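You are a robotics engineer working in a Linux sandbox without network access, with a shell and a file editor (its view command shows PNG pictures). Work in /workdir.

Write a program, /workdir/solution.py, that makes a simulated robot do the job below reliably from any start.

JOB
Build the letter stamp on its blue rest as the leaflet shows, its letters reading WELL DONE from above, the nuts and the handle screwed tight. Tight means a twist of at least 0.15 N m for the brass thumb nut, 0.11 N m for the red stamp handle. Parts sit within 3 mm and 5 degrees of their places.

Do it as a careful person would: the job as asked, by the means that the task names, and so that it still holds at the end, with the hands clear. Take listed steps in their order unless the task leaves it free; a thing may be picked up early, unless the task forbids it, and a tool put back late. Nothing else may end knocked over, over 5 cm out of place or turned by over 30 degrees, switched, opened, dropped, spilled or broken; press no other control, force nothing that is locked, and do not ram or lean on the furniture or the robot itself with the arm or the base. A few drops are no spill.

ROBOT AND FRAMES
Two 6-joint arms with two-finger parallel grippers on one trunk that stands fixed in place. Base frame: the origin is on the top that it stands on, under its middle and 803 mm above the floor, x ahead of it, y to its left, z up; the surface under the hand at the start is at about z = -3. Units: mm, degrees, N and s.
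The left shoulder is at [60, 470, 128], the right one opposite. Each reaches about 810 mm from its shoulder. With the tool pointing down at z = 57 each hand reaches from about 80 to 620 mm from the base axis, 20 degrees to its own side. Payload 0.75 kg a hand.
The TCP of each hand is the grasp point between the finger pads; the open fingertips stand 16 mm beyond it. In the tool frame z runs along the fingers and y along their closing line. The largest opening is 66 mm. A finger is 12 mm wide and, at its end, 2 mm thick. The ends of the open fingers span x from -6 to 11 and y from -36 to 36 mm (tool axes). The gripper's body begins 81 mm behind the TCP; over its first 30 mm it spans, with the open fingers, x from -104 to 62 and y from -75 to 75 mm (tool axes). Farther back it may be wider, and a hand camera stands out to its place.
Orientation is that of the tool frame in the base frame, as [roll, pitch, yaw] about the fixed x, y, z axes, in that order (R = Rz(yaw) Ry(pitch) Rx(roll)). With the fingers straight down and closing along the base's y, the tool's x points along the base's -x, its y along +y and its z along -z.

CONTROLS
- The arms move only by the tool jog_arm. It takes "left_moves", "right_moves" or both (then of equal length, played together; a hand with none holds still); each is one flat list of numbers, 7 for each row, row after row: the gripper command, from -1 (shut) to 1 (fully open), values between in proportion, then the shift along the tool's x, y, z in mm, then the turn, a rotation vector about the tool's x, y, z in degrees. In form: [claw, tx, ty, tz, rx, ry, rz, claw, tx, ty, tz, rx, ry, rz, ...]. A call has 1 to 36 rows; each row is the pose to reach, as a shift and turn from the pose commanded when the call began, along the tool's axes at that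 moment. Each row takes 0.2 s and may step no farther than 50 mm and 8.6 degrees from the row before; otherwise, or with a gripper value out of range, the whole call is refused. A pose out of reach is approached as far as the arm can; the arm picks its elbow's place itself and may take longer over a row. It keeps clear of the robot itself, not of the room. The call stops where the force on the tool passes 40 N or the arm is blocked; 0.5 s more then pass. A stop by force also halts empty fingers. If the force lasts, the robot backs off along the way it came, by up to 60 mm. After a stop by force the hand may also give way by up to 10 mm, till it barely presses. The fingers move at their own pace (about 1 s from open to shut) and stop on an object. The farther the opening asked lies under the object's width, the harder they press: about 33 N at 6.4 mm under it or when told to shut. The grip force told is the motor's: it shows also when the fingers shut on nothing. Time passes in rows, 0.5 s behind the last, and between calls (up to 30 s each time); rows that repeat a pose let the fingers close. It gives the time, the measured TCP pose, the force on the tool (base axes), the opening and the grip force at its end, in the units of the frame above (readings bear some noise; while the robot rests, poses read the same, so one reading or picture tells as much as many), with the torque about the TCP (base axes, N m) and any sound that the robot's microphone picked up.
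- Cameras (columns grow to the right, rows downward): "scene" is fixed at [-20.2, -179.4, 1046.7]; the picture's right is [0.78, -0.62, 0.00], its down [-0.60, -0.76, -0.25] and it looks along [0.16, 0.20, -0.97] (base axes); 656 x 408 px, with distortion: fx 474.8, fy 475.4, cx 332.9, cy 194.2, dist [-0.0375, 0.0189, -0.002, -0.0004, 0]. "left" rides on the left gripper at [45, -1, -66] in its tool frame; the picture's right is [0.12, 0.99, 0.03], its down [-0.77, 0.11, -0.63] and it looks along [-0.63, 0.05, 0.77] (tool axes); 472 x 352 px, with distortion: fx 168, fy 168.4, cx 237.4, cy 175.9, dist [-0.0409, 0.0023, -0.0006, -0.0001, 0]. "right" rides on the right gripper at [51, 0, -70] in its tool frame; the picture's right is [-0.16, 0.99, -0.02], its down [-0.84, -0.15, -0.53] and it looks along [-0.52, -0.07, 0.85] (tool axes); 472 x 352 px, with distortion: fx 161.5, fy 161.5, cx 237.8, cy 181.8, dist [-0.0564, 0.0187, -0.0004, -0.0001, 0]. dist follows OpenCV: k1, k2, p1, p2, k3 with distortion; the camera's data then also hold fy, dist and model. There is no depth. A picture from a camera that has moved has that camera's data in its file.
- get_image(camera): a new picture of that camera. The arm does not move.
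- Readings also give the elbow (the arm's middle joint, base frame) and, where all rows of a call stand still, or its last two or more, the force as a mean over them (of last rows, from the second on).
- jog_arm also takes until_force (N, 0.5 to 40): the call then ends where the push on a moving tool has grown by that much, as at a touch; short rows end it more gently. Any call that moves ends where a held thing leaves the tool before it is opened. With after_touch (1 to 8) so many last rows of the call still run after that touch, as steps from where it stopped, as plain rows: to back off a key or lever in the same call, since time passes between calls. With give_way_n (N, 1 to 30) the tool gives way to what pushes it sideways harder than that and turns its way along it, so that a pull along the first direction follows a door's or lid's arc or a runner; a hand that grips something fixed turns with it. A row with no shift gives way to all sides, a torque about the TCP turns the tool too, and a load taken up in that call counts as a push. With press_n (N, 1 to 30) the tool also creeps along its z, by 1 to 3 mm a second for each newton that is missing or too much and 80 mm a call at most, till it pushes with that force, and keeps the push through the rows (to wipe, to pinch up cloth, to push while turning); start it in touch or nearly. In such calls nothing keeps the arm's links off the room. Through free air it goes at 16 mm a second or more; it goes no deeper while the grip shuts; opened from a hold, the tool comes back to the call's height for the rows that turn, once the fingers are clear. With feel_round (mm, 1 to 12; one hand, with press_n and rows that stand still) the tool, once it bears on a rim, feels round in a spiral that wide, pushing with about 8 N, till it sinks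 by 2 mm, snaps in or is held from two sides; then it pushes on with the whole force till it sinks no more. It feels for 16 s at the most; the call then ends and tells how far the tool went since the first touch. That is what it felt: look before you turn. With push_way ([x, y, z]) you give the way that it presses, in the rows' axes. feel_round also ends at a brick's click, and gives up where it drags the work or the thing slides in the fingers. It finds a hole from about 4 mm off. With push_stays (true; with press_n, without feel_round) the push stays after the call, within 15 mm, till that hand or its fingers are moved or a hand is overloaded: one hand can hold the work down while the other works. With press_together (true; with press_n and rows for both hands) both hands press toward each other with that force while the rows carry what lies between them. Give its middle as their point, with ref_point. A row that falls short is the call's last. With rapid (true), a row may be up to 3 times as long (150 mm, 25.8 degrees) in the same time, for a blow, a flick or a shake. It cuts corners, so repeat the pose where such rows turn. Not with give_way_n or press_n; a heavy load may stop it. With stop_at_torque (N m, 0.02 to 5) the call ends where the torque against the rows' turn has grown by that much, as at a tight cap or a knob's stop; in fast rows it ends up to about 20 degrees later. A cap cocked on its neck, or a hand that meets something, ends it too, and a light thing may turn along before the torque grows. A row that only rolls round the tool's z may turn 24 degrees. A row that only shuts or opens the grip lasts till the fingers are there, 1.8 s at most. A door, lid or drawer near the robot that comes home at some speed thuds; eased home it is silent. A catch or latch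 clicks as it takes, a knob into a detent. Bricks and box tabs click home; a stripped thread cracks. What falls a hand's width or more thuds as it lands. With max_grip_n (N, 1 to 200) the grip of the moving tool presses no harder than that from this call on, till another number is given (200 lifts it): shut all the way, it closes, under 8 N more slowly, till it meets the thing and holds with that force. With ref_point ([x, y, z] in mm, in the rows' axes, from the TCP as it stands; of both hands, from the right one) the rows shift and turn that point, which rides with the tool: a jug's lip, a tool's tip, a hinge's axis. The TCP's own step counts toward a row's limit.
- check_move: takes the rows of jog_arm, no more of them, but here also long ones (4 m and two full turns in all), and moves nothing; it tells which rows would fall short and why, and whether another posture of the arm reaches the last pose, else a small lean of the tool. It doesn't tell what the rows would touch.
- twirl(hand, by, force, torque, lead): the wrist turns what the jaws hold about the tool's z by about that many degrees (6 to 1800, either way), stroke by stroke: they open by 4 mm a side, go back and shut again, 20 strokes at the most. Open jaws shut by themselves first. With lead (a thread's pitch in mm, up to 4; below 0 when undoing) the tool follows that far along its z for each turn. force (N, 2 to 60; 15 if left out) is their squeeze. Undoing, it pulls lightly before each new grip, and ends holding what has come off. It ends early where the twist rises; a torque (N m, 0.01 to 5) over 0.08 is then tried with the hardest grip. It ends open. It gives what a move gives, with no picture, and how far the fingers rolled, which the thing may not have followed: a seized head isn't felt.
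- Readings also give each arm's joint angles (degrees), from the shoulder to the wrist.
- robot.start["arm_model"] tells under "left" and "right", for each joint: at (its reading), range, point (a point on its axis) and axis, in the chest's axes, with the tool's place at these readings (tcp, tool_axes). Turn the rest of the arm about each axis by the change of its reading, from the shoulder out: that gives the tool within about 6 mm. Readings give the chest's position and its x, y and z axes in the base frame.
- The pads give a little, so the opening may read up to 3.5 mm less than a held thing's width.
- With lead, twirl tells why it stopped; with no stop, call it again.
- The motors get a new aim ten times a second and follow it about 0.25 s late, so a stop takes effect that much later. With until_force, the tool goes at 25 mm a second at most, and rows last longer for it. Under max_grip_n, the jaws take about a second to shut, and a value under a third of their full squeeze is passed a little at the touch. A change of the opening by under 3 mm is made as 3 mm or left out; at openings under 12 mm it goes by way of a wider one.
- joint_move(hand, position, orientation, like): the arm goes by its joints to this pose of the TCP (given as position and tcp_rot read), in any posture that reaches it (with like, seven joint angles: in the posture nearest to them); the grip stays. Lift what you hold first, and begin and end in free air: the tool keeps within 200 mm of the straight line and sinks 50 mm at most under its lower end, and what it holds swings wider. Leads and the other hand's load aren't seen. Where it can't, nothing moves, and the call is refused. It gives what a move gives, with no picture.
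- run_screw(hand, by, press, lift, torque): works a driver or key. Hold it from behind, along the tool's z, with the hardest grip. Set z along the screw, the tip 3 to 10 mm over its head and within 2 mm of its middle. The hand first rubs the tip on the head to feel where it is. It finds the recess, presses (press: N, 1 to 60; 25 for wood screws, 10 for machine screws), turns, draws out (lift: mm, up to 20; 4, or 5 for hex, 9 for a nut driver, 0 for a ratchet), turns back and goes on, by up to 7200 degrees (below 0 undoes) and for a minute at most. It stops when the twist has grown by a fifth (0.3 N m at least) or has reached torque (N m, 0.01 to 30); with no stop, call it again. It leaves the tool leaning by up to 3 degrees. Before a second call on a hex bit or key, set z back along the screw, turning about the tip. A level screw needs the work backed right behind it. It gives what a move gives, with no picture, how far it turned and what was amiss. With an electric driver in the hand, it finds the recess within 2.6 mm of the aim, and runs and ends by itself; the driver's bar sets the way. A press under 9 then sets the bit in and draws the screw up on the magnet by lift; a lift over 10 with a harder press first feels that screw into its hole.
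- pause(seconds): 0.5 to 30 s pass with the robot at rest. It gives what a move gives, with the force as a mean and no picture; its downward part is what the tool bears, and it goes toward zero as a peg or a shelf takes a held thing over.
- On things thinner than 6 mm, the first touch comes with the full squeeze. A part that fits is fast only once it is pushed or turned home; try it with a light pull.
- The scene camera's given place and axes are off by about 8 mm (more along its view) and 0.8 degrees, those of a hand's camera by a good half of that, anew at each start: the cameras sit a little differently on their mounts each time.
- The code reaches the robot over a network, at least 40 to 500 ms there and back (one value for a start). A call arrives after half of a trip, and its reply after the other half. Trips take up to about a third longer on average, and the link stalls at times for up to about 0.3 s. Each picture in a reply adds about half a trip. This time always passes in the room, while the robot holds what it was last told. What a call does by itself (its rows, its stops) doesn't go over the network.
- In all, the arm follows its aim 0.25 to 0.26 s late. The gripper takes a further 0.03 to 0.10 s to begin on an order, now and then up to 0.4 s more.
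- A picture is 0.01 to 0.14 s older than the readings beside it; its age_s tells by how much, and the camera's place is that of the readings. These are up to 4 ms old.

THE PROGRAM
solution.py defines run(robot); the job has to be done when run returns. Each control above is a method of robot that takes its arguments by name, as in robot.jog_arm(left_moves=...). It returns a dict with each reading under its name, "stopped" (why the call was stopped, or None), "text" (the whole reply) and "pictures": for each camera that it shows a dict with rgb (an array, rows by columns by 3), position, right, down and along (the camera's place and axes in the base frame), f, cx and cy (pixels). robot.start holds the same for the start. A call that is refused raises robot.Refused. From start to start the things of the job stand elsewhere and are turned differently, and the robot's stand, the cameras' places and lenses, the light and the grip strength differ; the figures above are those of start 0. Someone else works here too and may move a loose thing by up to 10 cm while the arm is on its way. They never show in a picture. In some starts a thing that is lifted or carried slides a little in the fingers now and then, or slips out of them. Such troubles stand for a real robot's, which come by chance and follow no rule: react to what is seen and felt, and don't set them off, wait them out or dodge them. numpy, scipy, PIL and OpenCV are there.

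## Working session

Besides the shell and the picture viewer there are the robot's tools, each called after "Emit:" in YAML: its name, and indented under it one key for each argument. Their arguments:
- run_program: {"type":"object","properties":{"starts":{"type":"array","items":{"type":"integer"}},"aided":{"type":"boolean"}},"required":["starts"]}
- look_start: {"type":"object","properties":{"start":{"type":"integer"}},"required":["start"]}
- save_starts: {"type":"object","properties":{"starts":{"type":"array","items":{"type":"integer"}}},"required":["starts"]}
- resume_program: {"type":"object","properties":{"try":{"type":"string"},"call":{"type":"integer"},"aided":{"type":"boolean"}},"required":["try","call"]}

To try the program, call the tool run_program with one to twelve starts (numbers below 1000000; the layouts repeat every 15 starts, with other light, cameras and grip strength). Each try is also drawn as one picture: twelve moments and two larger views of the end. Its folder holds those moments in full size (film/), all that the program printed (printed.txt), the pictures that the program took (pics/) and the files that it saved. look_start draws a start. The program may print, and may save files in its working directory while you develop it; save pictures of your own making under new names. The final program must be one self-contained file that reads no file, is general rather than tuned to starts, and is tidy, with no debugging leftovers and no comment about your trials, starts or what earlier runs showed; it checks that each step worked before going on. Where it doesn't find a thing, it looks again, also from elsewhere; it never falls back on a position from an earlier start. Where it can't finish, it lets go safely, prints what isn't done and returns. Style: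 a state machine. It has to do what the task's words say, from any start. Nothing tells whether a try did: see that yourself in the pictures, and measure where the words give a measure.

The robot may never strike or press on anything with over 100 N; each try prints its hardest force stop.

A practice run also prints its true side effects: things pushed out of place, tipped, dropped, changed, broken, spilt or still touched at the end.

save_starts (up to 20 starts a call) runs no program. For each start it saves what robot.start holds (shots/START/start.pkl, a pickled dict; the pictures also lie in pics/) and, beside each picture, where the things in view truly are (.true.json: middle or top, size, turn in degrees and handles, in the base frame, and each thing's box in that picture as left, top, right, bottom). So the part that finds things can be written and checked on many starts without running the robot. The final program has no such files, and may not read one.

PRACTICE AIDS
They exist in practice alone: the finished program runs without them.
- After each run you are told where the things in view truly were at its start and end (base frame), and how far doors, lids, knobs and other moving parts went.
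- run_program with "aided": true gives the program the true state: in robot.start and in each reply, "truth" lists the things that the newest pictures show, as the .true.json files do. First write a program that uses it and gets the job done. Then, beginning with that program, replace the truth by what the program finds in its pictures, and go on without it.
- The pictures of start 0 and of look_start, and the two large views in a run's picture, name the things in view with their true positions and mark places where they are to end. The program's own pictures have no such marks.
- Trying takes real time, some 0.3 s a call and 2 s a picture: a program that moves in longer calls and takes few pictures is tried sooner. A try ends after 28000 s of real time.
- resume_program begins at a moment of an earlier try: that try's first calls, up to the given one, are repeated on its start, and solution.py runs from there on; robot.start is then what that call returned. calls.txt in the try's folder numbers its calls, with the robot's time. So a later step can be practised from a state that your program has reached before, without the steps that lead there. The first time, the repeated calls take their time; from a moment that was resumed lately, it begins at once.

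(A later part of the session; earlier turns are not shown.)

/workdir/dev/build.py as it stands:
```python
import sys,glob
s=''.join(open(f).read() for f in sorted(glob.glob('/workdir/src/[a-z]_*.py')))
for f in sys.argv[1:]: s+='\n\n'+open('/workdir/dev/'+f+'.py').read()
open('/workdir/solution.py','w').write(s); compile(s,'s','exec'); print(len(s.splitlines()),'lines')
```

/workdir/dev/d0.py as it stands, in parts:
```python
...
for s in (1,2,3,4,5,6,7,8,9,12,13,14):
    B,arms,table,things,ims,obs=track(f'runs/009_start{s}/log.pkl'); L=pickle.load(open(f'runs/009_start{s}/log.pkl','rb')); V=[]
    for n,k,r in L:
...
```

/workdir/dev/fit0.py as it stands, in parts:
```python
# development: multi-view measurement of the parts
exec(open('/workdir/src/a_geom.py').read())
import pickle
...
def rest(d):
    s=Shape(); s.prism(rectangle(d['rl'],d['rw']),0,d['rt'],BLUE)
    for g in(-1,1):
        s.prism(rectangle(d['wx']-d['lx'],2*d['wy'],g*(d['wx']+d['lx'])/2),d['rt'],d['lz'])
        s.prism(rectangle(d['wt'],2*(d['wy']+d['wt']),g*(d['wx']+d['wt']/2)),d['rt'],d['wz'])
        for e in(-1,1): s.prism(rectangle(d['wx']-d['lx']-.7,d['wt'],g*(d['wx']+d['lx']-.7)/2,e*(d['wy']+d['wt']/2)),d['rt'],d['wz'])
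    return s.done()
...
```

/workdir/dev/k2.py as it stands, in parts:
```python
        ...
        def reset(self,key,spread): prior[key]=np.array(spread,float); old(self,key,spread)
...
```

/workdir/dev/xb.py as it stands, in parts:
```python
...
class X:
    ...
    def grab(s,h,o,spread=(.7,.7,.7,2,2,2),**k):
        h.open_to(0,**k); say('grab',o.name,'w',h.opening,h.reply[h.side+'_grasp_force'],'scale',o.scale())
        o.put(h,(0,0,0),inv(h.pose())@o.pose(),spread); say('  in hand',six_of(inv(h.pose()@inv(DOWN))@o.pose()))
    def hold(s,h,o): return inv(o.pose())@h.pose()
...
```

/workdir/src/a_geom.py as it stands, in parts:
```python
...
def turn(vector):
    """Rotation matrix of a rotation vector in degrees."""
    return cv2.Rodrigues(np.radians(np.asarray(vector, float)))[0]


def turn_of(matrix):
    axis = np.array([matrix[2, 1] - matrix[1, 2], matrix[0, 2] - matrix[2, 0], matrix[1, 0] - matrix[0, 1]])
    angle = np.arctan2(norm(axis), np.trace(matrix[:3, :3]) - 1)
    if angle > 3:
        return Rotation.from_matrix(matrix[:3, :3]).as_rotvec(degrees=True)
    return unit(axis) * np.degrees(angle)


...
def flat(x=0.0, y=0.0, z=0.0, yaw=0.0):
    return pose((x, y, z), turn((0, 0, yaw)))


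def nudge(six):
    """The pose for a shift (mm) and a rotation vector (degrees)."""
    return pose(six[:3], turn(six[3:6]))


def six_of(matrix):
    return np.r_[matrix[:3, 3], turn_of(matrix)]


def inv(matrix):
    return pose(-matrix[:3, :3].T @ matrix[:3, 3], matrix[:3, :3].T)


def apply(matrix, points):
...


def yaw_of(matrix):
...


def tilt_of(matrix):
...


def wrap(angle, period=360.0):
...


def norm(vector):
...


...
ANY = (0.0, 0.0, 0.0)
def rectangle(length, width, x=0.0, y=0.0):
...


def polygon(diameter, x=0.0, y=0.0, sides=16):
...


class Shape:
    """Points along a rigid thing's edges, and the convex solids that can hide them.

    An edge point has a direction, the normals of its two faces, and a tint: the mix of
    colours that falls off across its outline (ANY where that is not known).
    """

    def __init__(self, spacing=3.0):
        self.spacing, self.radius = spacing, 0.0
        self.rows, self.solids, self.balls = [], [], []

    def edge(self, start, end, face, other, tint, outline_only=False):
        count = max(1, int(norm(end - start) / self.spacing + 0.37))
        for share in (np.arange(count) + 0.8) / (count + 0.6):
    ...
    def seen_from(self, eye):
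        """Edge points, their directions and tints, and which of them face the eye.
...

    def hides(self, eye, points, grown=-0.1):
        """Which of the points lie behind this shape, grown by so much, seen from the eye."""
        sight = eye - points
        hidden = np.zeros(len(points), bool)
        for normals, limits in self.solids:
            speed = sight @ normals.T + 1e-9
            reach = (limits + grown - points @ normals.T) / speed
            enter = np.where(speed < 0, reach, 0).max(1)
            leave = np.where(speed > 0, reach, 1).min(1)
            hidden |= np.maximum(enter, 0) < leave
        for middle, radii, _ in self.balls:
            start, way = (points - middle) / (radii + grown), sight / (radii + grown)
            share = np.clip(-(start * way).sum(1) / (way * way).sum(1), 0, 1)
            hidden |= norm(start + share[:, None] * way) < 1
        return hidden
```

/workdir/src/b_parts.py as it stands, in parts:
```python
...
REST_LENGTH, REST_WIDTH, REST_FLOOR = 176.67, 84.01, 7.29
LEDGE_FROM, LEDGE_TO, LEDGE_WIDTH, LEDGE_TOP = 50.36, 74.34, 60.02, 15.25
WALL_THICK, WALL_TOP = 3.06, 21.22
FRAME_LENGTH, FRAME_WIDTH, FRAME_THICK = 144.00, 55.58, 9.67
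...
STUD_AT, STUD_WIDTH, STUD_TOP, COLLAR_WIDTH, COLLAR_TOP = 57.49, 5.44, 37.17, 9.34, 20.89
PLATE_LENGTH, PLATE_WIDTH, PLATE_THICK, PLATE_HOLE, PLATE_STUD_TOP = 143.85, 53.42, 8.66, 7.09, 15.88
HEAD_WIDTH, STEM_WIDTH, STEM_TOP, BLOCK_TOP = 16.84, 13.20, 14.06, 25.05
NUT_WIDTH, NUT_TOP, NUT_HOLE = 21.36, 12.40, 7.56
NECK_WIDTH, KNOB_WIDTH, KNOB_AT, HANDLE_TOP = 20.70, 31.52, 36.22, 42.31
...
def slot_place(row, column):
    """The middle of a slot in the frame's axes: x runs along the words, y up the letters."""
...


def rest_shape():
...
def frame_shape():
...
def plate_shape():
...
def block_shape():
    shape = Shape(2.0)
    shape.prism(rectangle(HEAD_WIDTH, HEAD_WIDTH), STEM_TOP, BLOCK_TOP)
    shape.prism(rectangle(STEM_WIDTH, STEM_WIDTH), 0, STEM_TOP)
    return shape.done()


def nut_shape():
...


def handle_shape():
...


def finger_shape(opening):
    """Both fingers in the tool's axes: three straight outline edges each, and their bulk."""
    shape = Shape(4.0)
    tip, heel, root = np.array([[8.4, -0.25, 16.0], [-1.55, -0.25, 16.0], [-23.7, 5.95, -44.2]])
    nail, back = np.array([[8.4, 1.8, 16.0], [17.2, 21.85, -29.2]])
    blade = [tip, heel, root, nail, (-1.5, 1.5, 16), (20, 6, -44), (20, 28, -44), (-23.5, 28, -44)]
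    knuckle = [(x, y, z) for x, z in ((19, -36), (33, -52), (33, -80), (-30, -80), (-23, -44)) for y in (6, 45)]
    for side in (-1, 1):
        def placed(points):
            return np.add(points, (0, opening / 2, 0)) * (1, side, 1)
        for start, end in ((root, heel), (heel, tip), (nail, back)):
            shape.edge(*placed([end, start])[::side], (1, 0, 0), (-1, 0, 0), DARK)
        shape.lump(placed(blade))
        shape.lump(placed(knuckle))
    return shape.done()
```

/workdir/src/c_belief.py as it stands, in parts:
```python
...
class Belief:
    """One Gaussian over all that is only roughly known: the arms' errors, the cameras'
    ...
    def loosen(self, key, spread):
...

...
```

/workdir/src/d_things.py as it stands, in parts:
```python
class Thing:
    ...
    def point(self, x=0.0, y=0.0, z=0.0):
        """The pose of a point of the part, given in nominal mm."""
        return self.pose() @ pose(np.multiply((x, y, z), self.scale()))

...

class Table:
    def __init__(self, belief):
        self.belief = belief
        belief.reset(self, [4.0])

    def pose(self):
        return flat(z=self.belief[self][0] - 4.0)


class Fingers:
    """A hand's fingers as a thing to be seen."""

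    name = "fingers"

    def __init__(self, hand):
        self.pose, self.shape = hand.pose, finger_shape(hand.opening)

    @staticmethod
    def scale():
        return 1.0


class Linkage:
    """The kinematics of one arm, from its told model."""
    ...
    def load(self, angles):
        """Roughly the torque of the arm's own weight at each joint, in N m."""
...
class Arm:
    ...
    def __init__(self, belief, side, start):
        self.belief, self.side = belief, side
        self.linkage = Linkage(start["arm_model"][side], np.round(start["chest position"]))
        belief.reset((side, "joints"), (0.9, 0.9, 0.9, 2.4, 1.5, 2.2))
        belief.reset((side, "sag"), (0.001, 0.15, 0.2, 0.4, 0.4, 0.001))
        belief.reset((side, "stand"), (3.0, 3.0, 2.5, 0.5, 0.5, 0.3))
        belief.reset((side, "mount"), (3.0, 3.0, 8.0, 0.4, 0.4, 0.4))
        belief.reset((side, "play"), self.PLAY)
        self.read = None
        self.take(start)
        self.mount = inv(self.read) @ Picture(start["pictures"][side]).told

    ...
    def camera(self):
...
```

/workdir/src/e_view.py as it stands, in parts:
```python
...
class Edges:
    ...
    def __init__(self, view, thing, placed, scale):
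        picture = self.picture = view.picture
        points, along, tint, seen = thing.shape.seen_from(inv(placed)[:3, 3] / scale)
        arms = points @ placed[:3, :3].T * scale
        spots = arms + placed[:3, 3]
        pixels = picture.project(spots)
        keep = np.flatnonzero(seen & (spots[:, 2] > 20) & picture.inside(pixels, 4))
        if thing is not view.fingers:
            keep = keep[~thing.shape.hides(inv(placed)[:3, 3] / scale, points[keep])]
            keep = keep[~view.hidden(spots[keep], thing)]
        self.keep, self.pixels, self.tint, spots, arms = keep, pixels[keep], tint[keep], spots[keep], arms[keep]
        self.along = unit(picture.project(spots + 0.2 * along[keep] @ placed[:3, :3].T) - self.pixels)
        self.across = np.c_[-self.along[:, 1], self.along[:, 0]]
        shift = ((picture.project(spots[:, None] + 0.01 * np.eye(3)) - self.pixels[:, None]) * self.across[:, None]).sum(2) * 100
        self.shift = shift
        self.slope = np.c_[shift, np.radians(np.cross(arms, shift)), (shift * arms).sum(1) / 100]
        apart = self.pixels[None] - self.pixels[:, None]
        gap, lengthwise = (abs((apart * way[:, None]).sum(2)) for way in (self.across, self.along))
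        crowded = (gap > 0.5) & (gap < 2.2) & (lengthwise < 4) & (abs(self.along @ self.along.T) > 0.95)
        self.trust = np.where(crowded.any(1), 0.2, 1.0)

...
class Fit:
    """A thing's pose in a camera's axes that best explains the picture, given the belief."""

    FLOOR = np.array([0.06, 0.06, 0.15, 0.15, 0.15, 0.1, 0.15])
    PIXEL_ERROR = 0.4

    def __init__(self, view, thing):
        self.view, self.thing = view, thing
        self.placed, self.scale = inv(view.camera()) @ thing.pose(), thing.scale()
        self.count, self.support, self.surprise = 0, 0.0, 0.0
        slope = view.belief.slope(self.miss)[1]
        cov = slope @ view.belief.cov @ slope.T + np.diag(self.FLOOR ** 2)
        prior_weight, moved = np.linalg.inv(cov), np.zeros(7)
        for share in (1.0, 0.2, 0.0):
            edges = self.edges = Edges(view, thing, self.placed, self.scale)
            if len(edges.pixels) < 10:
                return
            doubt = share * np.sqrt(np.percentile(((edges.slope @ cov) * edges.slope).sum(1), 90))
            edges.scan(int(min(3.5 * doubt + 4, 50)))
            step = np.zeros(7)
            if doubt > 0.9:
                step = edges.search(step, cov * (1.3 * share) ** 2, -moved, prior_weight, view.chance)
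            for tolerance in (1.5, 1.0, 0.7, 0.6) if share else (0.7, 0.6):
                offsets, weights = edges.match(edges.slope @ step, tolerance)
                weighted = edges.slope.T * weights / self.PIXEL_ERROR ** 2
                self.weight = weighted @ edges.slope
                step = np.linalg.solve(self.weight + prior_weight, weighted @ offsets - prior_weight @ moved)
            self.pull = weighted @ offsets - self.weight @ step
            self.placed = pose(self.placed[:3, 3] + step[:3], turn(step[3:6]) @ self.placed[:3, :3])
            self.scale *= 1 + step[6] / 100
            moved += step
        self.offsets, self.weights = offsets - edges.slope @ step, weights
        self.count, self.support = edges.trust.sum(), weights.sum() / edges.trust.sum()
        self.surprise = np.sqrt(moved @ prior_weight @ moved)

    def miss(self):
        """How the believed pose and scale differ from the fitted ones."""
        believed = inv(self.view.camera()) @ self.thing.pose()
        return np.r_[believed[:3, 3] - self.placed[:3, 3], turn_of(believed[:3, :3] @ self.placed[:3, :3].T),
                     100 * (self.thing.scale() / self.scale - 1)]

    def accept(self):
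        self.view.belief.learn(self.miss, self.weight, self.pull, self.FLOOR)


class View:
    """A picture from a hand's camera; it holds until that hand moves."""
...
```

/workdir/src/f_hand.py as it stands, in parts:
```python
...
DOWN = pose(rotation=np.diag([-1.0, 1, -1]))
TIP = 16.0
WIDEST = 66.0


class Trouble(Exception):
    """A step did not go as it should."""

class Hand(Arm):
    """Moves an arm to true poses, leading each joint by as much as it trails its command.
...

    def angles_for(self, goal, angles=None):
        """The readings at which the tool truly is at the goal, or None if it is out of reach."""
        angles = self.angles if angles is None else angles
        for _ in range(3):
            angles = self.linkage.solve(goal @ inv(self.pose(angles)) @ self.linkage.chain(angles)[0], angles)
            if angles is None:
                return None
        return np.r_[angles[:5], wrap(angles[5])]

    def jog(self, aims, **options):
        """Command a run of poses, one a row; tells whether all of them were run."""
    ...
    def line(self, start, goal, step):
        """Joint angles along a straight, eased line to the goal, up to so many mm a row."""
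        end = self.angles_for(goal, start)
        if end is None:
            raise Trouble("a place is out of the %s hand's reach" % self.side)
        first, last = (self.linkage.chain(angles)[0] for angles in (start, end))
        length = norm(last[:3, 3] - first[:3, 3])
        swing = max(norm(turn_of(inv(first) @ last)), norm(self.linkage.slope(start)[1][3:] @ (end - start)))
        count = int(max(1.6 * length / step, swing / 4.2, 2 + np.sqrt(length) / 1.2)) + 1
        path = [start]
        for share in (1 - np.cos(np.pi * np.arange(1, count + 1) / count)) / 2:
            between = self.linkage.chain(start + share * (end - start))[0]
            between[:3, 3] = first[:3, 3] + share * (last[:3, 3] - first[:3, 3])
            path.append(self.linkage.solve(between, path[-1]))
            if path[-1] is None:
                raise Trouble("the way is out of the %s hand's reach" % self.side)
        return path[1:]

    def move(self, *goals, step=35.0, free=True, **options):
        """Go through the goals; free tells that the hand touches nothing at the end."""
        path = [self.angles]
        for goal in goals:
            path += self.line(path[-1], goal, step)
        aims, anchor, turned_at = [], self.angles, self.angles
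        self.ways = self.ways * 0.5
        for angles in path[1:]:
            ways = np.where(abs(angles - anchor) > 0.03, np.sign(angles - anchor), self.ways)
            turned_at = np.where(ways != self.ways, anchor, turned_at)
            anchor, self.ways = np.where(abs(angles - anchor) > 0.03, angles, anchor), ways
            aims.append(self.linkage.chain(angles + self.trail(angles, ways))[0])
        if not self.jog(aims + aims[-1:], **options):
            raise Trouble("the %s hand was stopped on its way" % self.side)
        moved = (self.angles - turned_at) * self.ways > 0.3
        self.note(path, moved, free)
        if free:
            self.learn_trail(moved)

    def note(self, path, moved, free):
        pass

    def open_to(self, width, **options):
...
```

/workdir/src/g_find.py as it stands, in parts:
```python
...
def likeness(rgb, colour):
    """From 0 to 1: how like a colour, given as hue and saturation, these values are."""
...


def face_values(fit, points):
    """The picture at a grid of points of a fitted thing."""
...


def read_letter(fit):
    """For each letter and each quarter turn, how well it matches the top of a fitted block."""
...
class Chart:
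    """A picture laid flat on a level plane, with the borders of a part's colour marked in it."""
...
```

View /workdir/v/a.png

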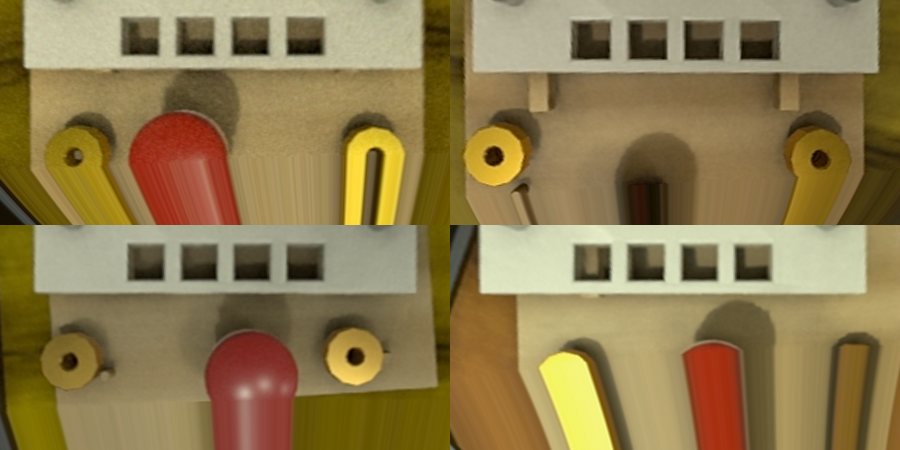

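```bash
cd /workdir && python - <<'E'
def sub(p,*pairs):
    s=open('/workdir/src/'+p).read()
    for a,b in pairs:
        assert s.count(a)==1,(p,a,s.count(a)); s=s.replace(a,b)
    open('/workdir/src/'+p,'w').write(s)
sub('a_geom.py',("""    def __init__(self, spacing=3.0):
        self.spacing, self.radius = spacing, 0.0
""","""    def __init__(self, spacing, level):
        self.spacing, self.middle, self.radius = spacing, np.array([0.0, 0, level]), 0.0
"""),("""    colours that falls off across its outline (ANY where that is not known).
""","""    colours that falls off across its outline (ANY where that is not known). The level is
    the height of the edges that show best.
"""),("""    def hides(self, eye""","""    def gap(self, points):
        \"\"\"About how far the nearest of the points lies outside the solids.\"\"\"
        return min((points @ normals.T - limits).max(1).min() for normals, limits in self.solids)

    def hides(self, eye"""))
s=open('/workdir/src/b_parts.py').read()
for a in('3.0, REST_FLOOR','3.0, FRAME_THICK','3.0, PLATE_THICK'): s=s.replace('Shape()','Shape(%s)'%a,1)
for a in('2.0, BLOCK_TOP','2.0, NUT_TOP','2.0, KNOB_AT'): s=s.replace('Shape(2.0)','Shape(%s)'%a,1)
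s=s.replace('Shape(4.0)','Shape(4.0, 0.0)'); open('/workdir/src/b_parts.py','w').write(s)
s=open('/workdir/src/d_things.py').read()
s='\n\n'+s[s.index('class Table:'):]
s=s.replace('''    name = "fingers"
''','''    name, shaky = "fingers", 1.0
''').replace('''    def scale():
        return 1.0
''','''    def scale():
        return 1.0

    size = scale
''')
open('/workdir/src/d_things.py','w').write(s)
sub('e_view.py',("""        arms = points @ placed[:3, :3].T * scale
        spots = arms + placed[:3, 3]
""","""        spots = apply(placed, points * scale)
        arms = spots - apply(placed, thing.shape.middle * scale)
"""),("self.keep, self.pixels, self.tint, spots, arms = keep, ","self.pixels, self.tint, spots, arms = "),("        self.shift = shift\n",""),
("    FLOOR = np.array([0.06, 0.06, 0.15, 0.15, 0.15, 0.1, 0.15])\n",""),
("thing.pose(), thing.scale()\n        self.count,","thing.pose(), thing.size()\n        self.floor = np.r_[0.06, 0.06, 0.15, np.multiply((0.15, 0.15, 0.1), thing.shaky), 0.15 * np.sqrt(thing.shaky)]\n        self.count,"),
("np.diag(self.FLOOR ** 2)","np.diag(self.floor ** 2)"),("self.pull, self.FLOOR)","self.pull, self.floor)"),
("""            self.placed = pose(self.placed[:3, 3] + step[:3], turn(step[3:6]) @ self.placed[:3, :3])
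            self.scale *= 1 + step[6] / 100
""","""            middle = apply(self.placed, thing.shape.middle * self.scale) + step[:3]
            self.scale *= 1 + step[6] / 100
            self.placed = pose(middle, turn(step[3:6]) @ self.placed[:3, :3]) @ pose(-thing.shape.middle * self.scale)
"""),("        self.offsets, self.weights = offsets - edges.slope @ step, weights\n","        self.weights = weights\n"),
("""        believed = inv(self.view.camera()) @ self.thing.pose()
        return np.r_[believed[:3, 3] - self.placed[:3, 3], turn_of(believed[:3, :3] @ self.placed[:3, :3].T),
                     100 * (self.thing.scale() / self.scale - 1)]
""","""        believed, size, middle = inv(self.view.camera()) @ self.thing.pose(), self.thing.size(), self.thing.shape.middle
        return np.r_[apply(believed, middle * size) - apply(self.placed, middle * self.scale),
                     turn_of(believed @ inv(self.placed)), 100 * (size / self.scale - 1)]
"""))
sub('f_hand.py',("""    def angles_for(self, goal, angles=None):
        \"\"\"The readings at which the tool truly is at the goal, or None if it is out of reach.\"\"\"
""","""    def angles_for(self, goal, angles=None, unwind=True):
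        \"\"\"The readings at which the tool truly is at the goal, or None if it is out of reach.

        Unless it may unwind, the wrist rather stays at its limit than swings all the way round.
        \"\"\"
"""),("        return np.r_[angles[:5], wrap(angles[5])]\n","        return np.r_[angles[:5], np.clip(wrap(angles[5]) if unwind else angles[5], -WRIST_LIMIT, WRIST_LIMIT)]\n"),
("WIDEST = 66.0\n","WIDEST = 66.0\nWRIST_LIMIT = 173.0\nTRAVEL_HEIGHT = 108.0\nTRUNK_CLEAR = 150.0\n"),
("end = self.angles_for(goal, start)\n","end = self.angles_for(goal, start, unwind=min(goal[2, 3], self.pose(start)[2, 3]) > TRAVEL_HEIGHT - 15)\n"),
("""        self.note(path, moved, free)
""",""),("""    def note(self, path, moved, free):
        pass
""","""    def travel(self, goal, height=TRAVEL_HEIGHT):
        \"\"\"Go to the goal above everything on the table, and around the trunk.\"\"\"
        start = self.pose()
        rise, over = (flat(z=max(height - end[2, 3], 0)) @ end for end in (start, goal))
        way = [rise] if rise[2, 3] - start[2, 3] > 3 else []
        nearest = min(np.linspace(rise[:3, 3], over[:3, 3]), key=lambda spot: norm(spot[:2]))
        if norm(nearest[:2]) < min(TRUNK_CLEAR, norm(start[:2, 3]), norm(goal[:2, 3])) - 10:
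            way.append(pose((TRUNK_CLEAR, nearest[1], nearest[2]), rise[:3, :3]))
        self.move(*way, over, *([goal] if over[2, 3] > goal[2, 3] else []))

    def lift(self, by, **options):
        self.move(flat(z=by) @ self.pose(), **options)

    def twist(self, by, rate, **options):
        \"\"\"Roll the wrist alone, clockwise as seen from above; tells whether it got all the way.\"\"\"
        aims = [self.aim @ flat(z=THREAD_PITCH * angle / 360, yaw=angle) for angle in np.linspace(0, by, 2 + int(abs(by) / rate))[1:]]
        return self.jog(aims + aims[-1:], **options)

    def torque(self):
        return self.reply[self.side + "_moment"][2]
"""))
E
cat > src/h_parts.py <<'E'


# ------------------------------------------------------------------- parts

UPRIGHT = np.eye(4)


class Part:
    """A part whose pose is kept relative to what carries it: the table, another part or a hand.

    Its place in the stamp is home, a point of its base. It is gripped across its y axis, with
    the fingertips at the height tip, and meets its base when it is entry above its place.
    """

    side = "right"
    shaky, size_doubt = 1.0, 0.05
    period, yaws, shifts = 180, (0, 180), (0, 15, -15, 30, -30)
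    opening = parting = WIDEST
    sink, play, torque, letter = 4.0, 0.5, None, None

    def __init__(self, belief, base=None, home=None):
        self.belief, self.base, self.home = belief, base, home
        self.carrier, self.seat, self.offset = None, np.zeros(3), UPRIGHT
        self.hint, self.placed, self.troubles, self.failed_grips = None, False, 0, []
        belief.reset((self, "size"), [self.size_doubt])

    def scale(self):
        return 1 + self.belief["scale"][0] / 100

    def size(self):
        """The scale at which it appears in pictures, where rounded edges mislead."""
        return self.scale() + self.belief[self, "size"][0] / 100

    def pose(self):
        return self.carrier.pose() @ pose(self.seat * self.scale()) @ self.offset @ nudge(self.belief[self])

    def point(self, x=0.0, y=0.0, z=0.0):
        """The pose of a point of the part, given in nominal mm."""
        return self.pose() @ pose(np.multiply((x, y, z), self.scale()))

    def target(self):
        return self.base.point(*self.home)

    def put(self, carrier, seat, offset, spread):
        self.carrier, self.seat, self.offset = carrier, np.array(seat, float), offset
        self.belief.reset(self, spread)

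    def lose(self):
        self.hint, self.carrier, self.placed = self.pose()[:2, 3], None, False

    def slack(self):
        """How far it may have slid since it was last seen."""
        if isinstance(self.carrier, Hand):
            return np.array([3.0, 0.2, 4.0, 0.3, 3.0, 0.5])
        reach = 2 * self.play if self.placed else 4.0
        return np.array([reach, reach, 0.2, 0.1, 0.1, min(50 * reach / self.shape.radius, 8)])


class Rest(Part):
    name, shape, colour, skin = "rest", rest_shape(), (-151, 0.32), polygon(74)


class Frame(Part):
    name, shape, colour, skin = "frame", frame_shape(), (60, 0.16), polygon(10) * (8, 1)
    width, tip, entry, play = FRAME_WIDTH, 1.0, WALL_TOP - LEDGE_TOP, 1.2


class Plate(Part):
    name, shape, colour, skin = "plate", plate_shape(), (30, 0.5), polygon(36) * (2.5, 1)
    width, tip, entry = PLATE_WIDTH, -1.0, STUD_TOP - COLLAR_TOP


class Block(Part):
    COLOURS = {"W": (9, 0.68), "E": (51, 0.71), "L": (111, 0.52), "D": (-140, 0.45), "O": (26, 0.67), "N": (-71, 0.37)}
    shape, skin = block_shape(), np.vstack([rectangle(14.2, width) for width in (3, 8, 13)])
    shaky, size_doubt, period, shifts = 12.0, 1.0, 90, (2.5,)
    width, tip, entry, opening, parting = 16.3, STEM_TOP + 2, STEM_TOP, 31.0, 23.0

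    def __init__(self, belief, base, home, letter):
        super().__init__(belief, base, home)
        self.name, self.letter, self.colour = "letter " + letter, letter, self.COLOURS[letter]


class Nut(Part):
    name, shape, colour, skin = "nut", nut_shape(), (47, 0.66), polygon(15)
    shaky, size_doubt, period, yaws, shifts = 12.0, 1.0, 1, range(0, 360, 36), (0,)
    width, tip, entry, opening, parting = 21.0, 4.0, STUD_TOP - COLLAR_TOP - PLATE_THICK, 30.0, 30.0
    sink, torque = 1.8, 0.15


class Handle(Nut):
    name, shape, colour, skin = "handle", handle_shape(), (7, 0.7), polygon(22)
    width, tip, entry, opening, parting = 30.0, 28.0, PLATE_STUD_TOP - PLATE_THICK, 44.0, 40.0
    sink, torque = 3.5, 0.11
E
cat > src/i_bench.py <<'E'


# --------------------------------------------------------------- the bench

SIDES = {"left": 1, "right": -1}
SEARCH_SPOTS = [(x, y) for x in (15, 100, 185, 270) for y in (-230, 230)] + [(135, 0), (185, 0), (270, 0)]


class Bench:
    """Both hands and all the parts; looks at them, and looks for them."""

    def __init__(self, robot):
        self.robot, self.belief = robot, Belief()
        belief = self.belief
        belief.reset("scale", [3.0])
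        self.table = Table(belief)
        self.hands = {side: Hand(robot, belief, side) for side in ("right", "left")}
        self.rest = Rest(belief)
        self.frame = Frame(belief, self.rest, (0, 0, LEDGE_TOP))
        self.plate = Plate(belief, self.frame, (0, 0, COLLAR_TOP))
        blocks = [Block(belief, self.frame, (*slot_place(row, column), FRAME_THICK - STEM_TOP), letter)
                  for row, word in enumerate(("WELL", "DONE")) for column, letter in enumerate(word)]
        nuts = [Nut(belief, self.frame, (x, 0, COLLAR_TOP + PLATE_THICK)) for x in (-STUD_AT, STUD_AT)]
        self.steps = [self.frame, *blocks, self.plate, *nuts, Handle(belief, self.plate, (0, 0, PLATE_THICK))]
        self.parts = [self.rest] + self.steps
        self.hand = self.view = None

    def use(self, side):
        """Work on with this hand, with the other one out of the way; None clears both."""
        for other, hand in self.hands.items():
            parking = flat(280, 310 * SIDES[other], 135) @ DOWN
            if other != side and norm(hand.pose()[:3, 3] - parking[:3, 3]) > 40:
                hand.travel(parking)
        self.hand = self.hands.get(side, self.hand)

    def held(self):
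        return next((part for part in self.parts if part.carrier is self.hand and self.hand), None)

    def stamp(self):
        return [self.rest] + [part for part in (self.frame, self.plate) if part.placed]

    def look(self, *parts):
        """Take a picture and learn from it; returns those of the parts that are not where they should show."""
        side = self.hand.side
        self.view = View(self.hand, self.robot.get_image(camera=side)["pictures"][side], self.parts)
        if not self.held():
            fit = Fit(self.view, self.view.fingers)
            if fit.support > 0.5 and fit.surprise < 5:
                fit.accept()
        return [part for part in parts if not self.track(part)]

    def track(self, part):
        fit = Fit(self.view, part)
        if fit.count < 20:
            return True
        if fit.support < 0.62 or fit.surprise > 3.5:
            firm = self.belief.cov.copy()
            self.belief.loosen(part, part.slack())
            slid = Fit(self.view, part)
            if slid.support > max(0.45, fit.support + (0.05 if fit.surprise < 4.5 else -0.05)):
                fit = slid
            else:
                self.belief.cov = firm
        if fit.support > 0.45 and fit.surprise < 6:
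            fit.accept()
            return True
        return False

    def vantage(self, spot, height, yaw=0.0):
        """A tool pose from which the camera sees the spot past the fingers and what they hold."""
        held = self.held()
        if not held:
            return flat(*spot[:2], height, yaw) @ DOWN @ flat(x=-15)
        over = flat(*spot[:2], height, yaw_of(self.hand.pose() @ DOWN)) @ DOWN
        return max((over @ flat(y=way * (held.shape.radius + 15)) for way in (-1, 1)), key=lambda goal: norm(goal[:2, 3]))

    def find(self, part):
        """Look for the part, first where it was last seen, then all over the table."""
        if part.carrier:
            part.lose()
        known = [other.pose()[:2, 3] for other in self.steps if other.carrier is self.table and other.side == part.side]
        near = known[-1] if known else (185, 0) if part is self.rest else (100, 230 * SIDES[part.side])
        spots = SEARCH_SPOTS if part.hint is None else SEARCH_SPOTS + [tuple(part.hint)]
        spots = sorted(spots, key=lambda spot: norm(np.subtract(spot, near if part.hint is None else part.hint)))
        for yaw, least in ((0, 0.27), (60, 0.18)):
            tried = []
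            for spot in spots:
                if not self.go_over(spot, 125, yaw, part.side):
                    continue
                for score, guess in self.guesses(part, spot, 130)[:3]:
                    if score > least and all(norm(guess[:2, 3] - other) > 20 for other in tried):
                        tried.append(guess[:2, 3])
                        if self.examine(part, guess, yaw):
                            return
        raise Trouble("the %s is nowhere to be seen" % part.name)

    def go_over(self, spot, height, yaw, side):
        """Look down on the spot with the nearer hand; tells whether it could."""
        if not self.held():
            self.use(side if abs(spot[1]) < 140 else "left" if spot[1] > 0 else "right")
        goal = self.vantage(spot, height, yaw)
        goal[:2, 3] *= max(1, 125 / norm(goal[:2, 3]))
        if self.hand.angles_for(goal) is None:
            return False
        self.hand.claw = self.hand.claw if self.held() else 1.0
        self.hand.travel(goal)
        self.look()
        return True

    def guesses(self, part, spot, reach):
        """Poses near the spot at which the part may lie, the likeliest first."""
        floor = self.table.pose()[2, 3] + (0 if part is self.rest else 10)
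        chart = Chart(self.view, part, (*spot, floor + part.shape.middle[2]), reach)
        taken = [other.pose()[:2, 3] for other in self.steps if other.carrier and other.shape.radius < 50 > part.shape.radius]
        found = [guess for guess in chart.guesses(UPRIGHT, part.period, floor) if all(norm(guess[1][:2, 3] - other) > 12 for other in taken)]
        return sorted(found, key=lambda guess: -guess[0])

    def examine(self, part, guess, yaw):
        """Look closely at a guess, and take it as the part's pose if it proves right."""
        large = part.shape.radius > 50
        if not self.go_over(guess[:2, 3], 115 if large else 85, wrap(yaw_of(guess) + 90, 180) if large else yaw, self.hand.side):
            return False
        for _, placed in self.guesses(part, guess[:2, 3], 25)[:2]:
            if large and abs(wrap(yaw_of(placed) + 90)) > 90:
                placed = placed @ flat(yaw=180)
            fit = self.try_pose(part, placed)
            if fit and part.letter:
                matches = read_letter(fit)
                letter, turned = max(matches, key=matches.get)
                right = letter == part.letter and matches[letter, turned] > 0.7
                fit = right and self.try_pose(part, placed @ flat(yaw=turned))
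            if fit:
                self.belief.loosen(part, (30, 30, 0, 0, 0, 10))
                fit.accept()
                return True
        part.carrier = None
        return False

    def try_pose(self, part, placed):
        """The fit of the part from about this pose, if its edges and its colour are there."""
        spread = (2.5, 2.5, 0.02 if part is self.rest else 7, 0.1, 0.1, 3 if part.shape.radius > 50 else 8)
        part.put(self.table, (0, 0, 0), inv(self.table.pose()) @ placed, spread)
        fit = Fit(self.view, part)
        if fit.count < 25 or fit.support < 0.5:
            return None
        skin = face_values(fit, np.insert(part.skin, 2, part.shape.middle[2], axis=1)[None])
        return fit if np.median(likeness(skin, part.colour)) > 0.25 else None
E
cat > src/j_job.py <<'E'


# ----------------------------------------------------------------- the job

class Job(Bench):
    """The state machine: each state does one step and returns the next state."""

    def __init__(self, robot):
        super().__init__(robot)
        self.part, self.yaw = self.rest, 0.0

    def run(self):
        state = self.get_bearings
        while state:
            try:
                state = state()
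            except (Trouble, self.robot.Refused) as trouble:
                print("%s: %s" % (self.part.name, trouble))
                self.part.troubles += 1
                state = None if state == self.finish else self.recover if self.part.troubles < 8 else self.finish
        missing = [part.name for part in self.steps if not part.placed]
        print("Not done: %s." % ", ".join(missing) if missing else "The stamp is built.")

    def get_bearings(self):
        """Both hands look at the rest from several sides, which shows how their readings err."""
        self.use(None)
        self.find(self.rest)
        for side in ("right", "left"):
            self.use(side)
            for height, yaw, claw in ((150, 0, -0.4), (60, 10, 0.3), (105, 70, 1.0), (75, -60, 0.6)):
                self.hand.claw = claw
                goal = self.vantage(self.rest.pose()[:3, 3], height, yaw_of(self.rest.pose()) + 90 + yaw)
                goal[0, 3] = max(goal[0, 3], 125)
                self.hand.travel(goal, 60)
                self.look(self.rest)
        return self.choose

    def choose(self):
        waiting = [part for part in self.steps if not part.placed]
        if not waiting:
            return self.finish
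        for self.part in waiting:
            if not self.part.carrier and self.part.side == waiting[0].side:
                self.find(self.part)
        self.part = waiting[0]
        return self.grasp

    def place_yaw(self, grip):
        """The yaw in its place at which the part, held by this grip, suits the wrist; and the wrist's angle."""
        part = self.part
        yaws = (0,) if part.letter else range(0, 360, 10) if part.torque else part.yaws
        reached = [(yaw, self.hand.angles_for(part.target() @ flat(yaw=yaw) @ grip)) for yaw in yaws]
        best = 155 * SIDES[self.hand.side] if part.torque else 0
        return min(((yaw, 999 if angles is None else angles[5]) for yaw, angles in reached), key=lambda pair: abs(pair[1] - best))

    def choose_grip(self):
        """The tool's pose on the part that keeps the fingers clear of other parts and the wrist off its limits."""
        part, fingers = self.part, finger_shape(self.part.opening)
        others = np.vstack([apply(other.pose(), other.shape.seen_from(np.array([0, 0, 1e3]))[0] * other.scale())
                            for other in self.parts if other.carrier and other is not part])

        def cost(grip):
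            goal = part.pose() @ grip
            angles = self.hand.angles_for(goal)
            if angles is None:
                return np.inf
            wrist = max(abs(angles[5]) - 5, 0 if part.torque else abs(self.place_yaw(grip)[1]))
            failed = sum(abs(goal[:3, 1] @ other[:3, 1]) ** 4 * (norm(goal[:3, 3] - other[:3, 3]) < 10) for other in part.failed_grips)
            return (wrist / 100) ** 6 + norm(grip[:2, 3]) / 5 + 30 * failed - 3 * min(fingers.gap(apply(inv(goal), others)), 4)

        return min((flat(z=part.tip * part.scale() + TIP, yaw=yaw) @ DOWN @ flat(x=-shift)
                    for yaw in part.yaws for shift in part.shifts), key=cost)

    def grasp(self):
        part = self.part
        y = part.pose()[1, 3]
        self.use(part.side if abs(y) < 140 else "left" if y > 0 else "right")
        hand, grip = self.hand, self.choose_grip()
        hand.claw = 2 * part.opening / WIDEST - 1
        hand.travel(flat(z=60) @ part.pose() @ grip @ flat(x=-30))
        for rise, step in ((20, 25), (0, 5)):
            if self.look(part):
                part.lose()
                raise Trouble("it is no longer where it lay")
            hand.move(flat(z=rise) @ part.pose() @ grip, step=step, free=rise > 0)
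        self.look(part)
        part.failed_grips.append(part.pose() @ grip)
        if abs(inv(part.pose() @ grip) @ hand.pose())[:3, 3].max() > 3:
            raise Trouble("the fingers did not get down beside it")
        hand.open_to(0, max_grip_n=200)
        if not self.holds():
            raise Trouble("the fingers did not close on it")
        held = inv(hand.pose()) @ part.pose()
        part.put(hand, (0, 0, 0), pose(held[:3, 3] * (1, 0, 1), (DOWN if part.torque else inv(grip))[:3, :3]),
                 (0.5, 0.15, 0.5, 0.2, 0.3, 8 if part.torque else 0.3))
        part.failed_grips.pop()
        return self.carry

    def holds(self):
        hand = self.hand
        return abs(hand.opening - self.part.width * self.part.scale()) < 2.5 and hand.reply[hand.side + "_grasp_force"] > 3

    def over_place(self, rise, aside=(0, 0)):
        """The tool's pose that puts the held part so high above its place."""
        return self.part.target() @ flat(*aside, rise, self.yaw) @ inv(self.part.pose()) @ self.hand.pose()

    def off_place(self):
        return (inv(self.part.target()) @ self.part.pose())[:3, 3]

    def watch(self):
        """Look at the held part and at the stamp."""
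        missing = self.look(self.part, *self.stamp())
        if not self.holds():
            raise Trouble("it slipped out of the fingers")
        return missing

    def carry(self):
        part, hand = self.part, self.hand
        hand.lift(25, step=12)
        self.watch()
        self.yaw = self.place_yaw(inv(part.pose()) @ hand.pose())[0]
        goal = self.over_place(part.entry + 35)
        if part.shape.radius > 50:
            hand.travel(max((goal @ flat(y=way * 90) for way in (-1, 1)), key=lambda aside: aside[0, 3]))
            self.watch()
            hand.move(self.over_place(part.entry + 20))
        else:
            hand.travel(goal)
        self.watch()
        return self.seat

    def seat(self):
        part, hand = self.part, self.hand
        entry = part.entry * part.scale()
        for attempt in range(12):
            aside = 0.5 * np.sqrt(max(attempt - 1, 0)) * np.array([np.cos(2.4 * attempt), np.sin(2.4 * attempt)])
            for rise in (6, 3, 2.5, 2):
                hand.move(self.over_place(entry + rise, aside), step=15)
                self.watch()
                if norm(self.off_place()[:2] - aside) < 0.7 * part.play:
                    break
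            hand.move(self.over_place(entry - 4, aside), step=2, free=False)
            self.jostle()
            self.watch()
            if entry - self.off_place()[2] > part.sink / 2:
                break
        else:
            raise Trouble("it does not go into its place")
        if part.torque:
            return self.screw
        hand.move(self.over_place(-1.0), step=4, free=False)
        return self.release

    def jostle(self):
        """After a touch, the held part and the stamp may have shifted a little."""
        for part in self.stamp() + [self.part]:
            self.belief.loosen(part, part.slack() * (0.2 if part.placed else 0.05))

    def screw(self):
        part, hand = self.part, self.hand
        for _ in range(14):
            room = 168 + hand.angles[5] * SIDES[hand.side]
            if not hand.twist(room, 8, stop_at_torque=0.1):
                break
            self.let_go()
            self.regrip()
        return self.release

    def let_go(self):
        part = self.part
        self.hand.open_to(part.parting)
        rise = self.off_place()[2] if part.torque else 0
        self.jostle()
        part.put(part.base, part.home, flat(z=rise), (part.play, part.play, 1.0 if part.torque else 0.3, 0.2, 0.2, 10 if part.torque else 1.5))

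    def regrip(self):
        part, hand = self.part, self.hand
        grip = flat(z=self.off_place()[2] + part.tip * part.scale() + TIP) @ DOWN
        yaw, wrist = self.place_yaw(grip)
        hand.twist((hand.angles[5] - wrist) * SIDES[hand.side], 23)
        self.look(*self.stamp(), part)
        hand.move(part.target() @ flat(z=self.off_place()[2] + part.tip * part.scale() + TIP, yaw=yaw) @ DOWN)
        hand.open_to(0, max_grip_n=12)

    def release(self):
        part = self.part
        self.let_go()
        self.hand.lift(45, step=20)
        part.placed = True
        if part in self.look(*dict.fromkeys(self.stamp() + [part])):
            part.lose()
            raise Trouble("it did not stay in its place")
        return self.choose

    def recover(self):
        part, hand = self.part, self.hand
        if part.carrier is hand and self.holds():
            return self.carry
        if part.carrier is hand:
            part.lose()
        hand.open_to(max(part.opening, hand.opening))
        hand.travel(flat(z=max(TRAVEL_HEIGHT - hand.pose()[2, 3], 0)) @ hand.pose())
        return self.choose if self.rest.carrier else self.get_bearings

    def finish(self):
        self.use(None)


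def run(robot):
    Job(robot).run()
E
cat > dev/spy.py <<'E'
import pickle,traceback,time as _time
np.set_printoptions(suppress=True,precision=1,linewidth=200)
LOG=[];TXT=[''];J=[None];TRUTH=[[]]
def say(*a): TXT.append(' '.join(str(x) for x in a))
def add(*a): TXT[-1]+=' '+' '.join(str(x) for x in a)
def fm(v,p=1): return '('+' '.join('%.*f'%(p,x) for x in v)+')'
class Spy:
    def __init__(s,robot): s.r=robot; s.start=robot.start; s.Refused=robot.Refused; LOG.append(('start',{},robot.start))
    def __getattr__(s,n):
        def f(**k):
            r=getattr(s.r,n)(**k); q=dict(r)
            if n!='get_image': q.pop('pictures',0)
            else:
                q['pictures']={c:dict(p,rgb=cv2.imencode('.png',np.asarray(p['rgb'],np.uint8))[1]) for c,p in r['pictures'].items()}; TRUTH[0]=r.get('truth',[])
            LOG.append((n,k,q))
            x={a:str(r[a])[:110] for a in r if not a.startswith(('left_','right_','chest','clock','text','pictures','truth')) and 'joints allow' not in a and r[a]}
            if x: say('   #',len(LOG)-1,x)
            return r
        return f
def wrapm(cls,name,after=None,before=None):
    old=getattr(cls,name)
    def new(s,*a,**k):
        if before: before(s,*a,**k)
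        r=old(s,*a,**k)
        if after: after(s,r,*a,**k)
        return r
    new.__name__=name; setattr(cls,name,new)
FITS=[]
def _fit(f,r,view,thing):
    if f.count and (thing.name!='fingers' or f.support<.6 or f.surprise>3): add('%s:%d/%.2f/%.1f'%(thing.name[-1] if 'letter' in thing.name else thing.name[:2],f.count,f.support,f.surprise))
    if f.count: FITS.append((len(LOG)-1,thing.name,np.float16(f.edges.pixels),np.float16(f.weights/f.edges.trust)))
wrapm(Fit,'__init__',_fit)
def _look(j,r,*p):
    o=j.part
    if r: add('MISSING',[x.name for x in r])
    if o.carrier is j.hand: add('hand',fm(six_of(inv(j.hand.pose()@DOWN)@o.pose())[:3]),'%.1f'%tilt_of(inv(j.hand.pose()@DOWN)@o.pose()))
    if o.carrier and o.base and o.base.carrier and norm(j.off_place())<60: add('off',fm(j.off_place()))
wrapm(Bench,'look',_look,lambda j,*p:say(' look',len(LOG)))
wrapm(Hand,'move',lambda h,r,*g,**k:say('  go',len(LOG)-1,h.side[0],fm(h.pose()[:3,3],0),'err',fm(h.pose()[:3,3]-g[-1][:3,3]),'%.1f'%norm(turn_of(inv(g[-1])@h.pose())),'F',fm(h.reply[h.side+'_ft_force'],0),'j7 %.0f'%h.angles[5]))
wrapm(Hand,'twist',lambda h,r,by,*a,**k:say('  twist',len(LOG)-1,'%.0f'%by,r,'j7 %.1f'%h.angles[5],'M %.2f lag %.1f'%(h.torque(),six_of(inv(h.read)@h.aim)[5]),'w',h.opening,'F',fm(h.reply[h.side+'_ft_force'],0),fm(h.pose()[:3,3]-J[0].part.target()[:3,3])))
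wrapm(Hand,'open_to',lambda h,r,w,**k:say('  claw',len(LOG)-1,'%.0f'%w,h.opening,h.reply[h.side+'_grasp_force']))
wrapm(Bench,'guesses',lambda j,r,p,*a,**k:add('| guess',*['%.2f@%d,%d'%(g[0],*g[1][:2,3]) for g in r[:3]]))
wrapm(Bench,'find',lambda j,r,p:say('FOUND',p.name,fm(p.pose()[:3,3]),'%.0f'%yaw_of(p.pose()),'tilt %.0f'%tilt_of(p.pose())),lambda j,p:say('FIND',p.name))
for _n in('get_bearings','grasp','carry','seat','screw','tighten','release','recover','finish','stand_up','inspect','set_down'):
    if hasattr(Job,_n): wrapm(Job,_n,None,lambda j,_n=_n:say(_n.upper(),j.part.name,'t=%.0f'%LOG[-1][2].get('clock',0),'s=%.3f'%j.part.scale()))
_print=print
def print(*a): say('!!',*a); _print(len(LOG)-1,*a)
def run(robot):
    t0=_time.time()
    try: J[0]=Job(Spy(robot)); J[0].run()
    except BaseException: say(traceback.format_exc()); _print(traceback.format_exc()[-500:])
    finally:
        _print('calls',len(LOG),'pics',sum(x[0]=='get_image' for x in LOG),'real %.0f cpu %.0f'%(_time.time()-t0,_time.process_time()))
        pickle.dump(LOG,open('log.pkl','wb')); pickle.dump(FITS,open('fits.pkl','wb')); open('say.txt','w').write('\n'.join(TXT)+'\n')
E
cat > dev/show.py <<'E'
import sys,pickle,cv2,glob,numpy as np
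# show.py run cols zoom idx...   (idx with suffix r: raw; zoom<0: crop around the fingertips)
d=sorted(glob.glob(f'/workdir/runs/{sys.argv[1]}*'))[0]
L=pickle.load(open(d+'/log.pkl','rb')); F=pickle.load(open(d+'/fits.pkl','rb')); cols=int(sys.argv[2]); z=abs(float(sys.argv[3])); ims=[]
for t in sys.argv[4:]:
    i=int(t.rstrip('r')); n,k,r=L[i]; p=r['pictures'][k['camera']]; a=cv2.imdecode(p['rgb'],1)[...,::-1].astype(float)
    im=cv2.resize((255*np.clip(a/np.percentile(a,99.5),0,1)**.8).astype(np.uint8),None,fx=z,fy=z,interpolation=cv2.INTER_CUBIC)
    if t[-1]!='r':
        for _,_,P,W in {f[1]:f for f in F if f[0]==i}.values():
            for u,w in zip(P.astype(float),W): cv2.circle(im,tuple(int(x) for x in np.rint((u+.5)*z-.5)),int(z>1.9),(0,255,0) if w>.3 else (255,0,255),-1)
    if float(sys.argv[3])<0: im=im[int(70*z):int(230*z),int(156*z):int(316*z)].copy()
    else: im=im[:int(250*z)].copy()
    cv2.putText(im,t,(4,14),0,.5,(255,255,255),1); ims.append(im)
while len(ims)%cols: ims.append(np.zeros_like(ims[0]))
cv2.imwrite('/workdir/v/a.png',np.vstack([np.hstack(ims[i:i+cols]) for i in range(0,len(ims),cols)]))
E
python dev/build.py spy; df -h /workdir | tail -1; du -sh runs
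```

```text
1394 lines
/dev/vda        252G  2.3G   79G   3% /
545M	runs
```

Emit:
run_program:
  starts: [3]
  aided: true

```text
start 3: the program ran to its end; ended at 690 s after 319 calls; force stops 0; side effects: none; picture: runs/015_start3/film.png
truly, at the start (base frame, mm): blue stamp rest middle [169.0, -11.0, 9.0], turned -92.0 degrees; white letter frame middle [104.0, -245.0, 35.0], turned 84.0 degrees; red letter block middle [123.0, 175.0, 20.0], turned 99.0 degrees; yellow letter block middle [59.0, 286.0, 20.0], turned -171.0 degrees; green letter block middle [128.0, 136.0, 20.0], turned 102.0 degrees; green letter block middle [118.0, 214.0, 20.0], turned -77.0 degrees; blue letter block middle [79.0, 130.0, 20.0], turned -85.0 degrees; orange letter block middle [113.0, 253.0, 20.0], turned -179.0 degrees; purple letter block middle [108.0, 292.0, 20.0], turned 8.0 degrees; yellow letter block middle [69.0, 208.0, 20.0], turned 1.0 degrees; brown back plate middle [182.0, -260.0, 24.0], turned 91.0 degrees; brass thumb nut middle [48.0, -183.0, 12.0], turned 116.0 degrees; brass thumb nut middle [37.0, -308.0, 12.0], turned 144.0 degrees; red stamp handle middle [17.0, -251.0, 27.0], turned 155.0 degrees; cream stamp middle [411.0, -510.0, 17.0], turned 53.0 degrees; cream stamp cap middle [411.0, -510.0, 3.0], turned 53.0 degrees
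truly, at the end (base frame, mm): blue stamp rest middle [169.0, -11.0, 9.0], turned -92.0 degrees; white letter frame middle [169.0, -12.0, 33.0], turned 87.0 degrees; red letter block middle [187.0, 18.0, 23.0], turned -93.0 degrees; yellow letter block middle [186.0, -2.0, 23.0], turned -93.0 degrees; green letter block middle [128.0, 136.0, 20.0], turned 102.0 degrees; green letter block middle [185.0, -23.0, 23.0], turned -93.0 degrees; blue letter block middle [79.0, 130.0, 20.0], turned -85.0 degrees; orange letter block middle [113.0, 253.0, 20.0], turned -179.0 degrees; purple letter block middle [108.0, 292.0, 20.0], turned 8.0 degrees; yellow letter block middle [69.0, 208.0, 20.0], turned 1.0 degrees; brown back plate middle [182.0, -260.0, 24.0], turned 91.0 degrees; brass thumb nut middle [48.0, -183.0, 12.0], turned 116.0 degrees; brass thumb nut middle [37.0, -308.0, 12.0], turned 144.0 degrees; red stamp handle middle [17.0, -251.0, 27.0], turned 155.0 degrees; blank white sheet middle [287.0, 328.0, -2.0], its own corners [[202.0, 424.0, 1.0], [226.0, 215.0, 2.0], [373.0, 232.0, -2.0], [349.0, 441.0, -2.0]], 100% lying open; stamped sheet middle [347.0, -343.0, -2.0], its own corners [[244.0, -241.0, 0.0], [249.0, -454.0, -2.0], [453.0, -447.0, 1.0], [444.0, -232.0, -2.0]], 100% lying open
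truly, parts that move: red ink pad lid turns from 0 (shut) to 178 (open) degrees: -0 at the start, -0 to -0 on the way, -0 at the end
305 letter L: a place is out of the right hand's reach
307 letter L: a place is out of the right hand's reach
309 letter L: a place is out of the right hand's reach
311 letter L: a place is out of the right hand's reach
313 letter L: a place is out of the right hand's reach
315 letter L: a place is out of the right hand's reach
317 letter L: a place is out of the right hand's reach
319 letter L: a place is out of the right hand's reach
319 Not done: letter L, letter D, letter O, letter N, letter E, plate, nut, nut, handle.
calls 320 pics 139 real 592 cpu 23
```

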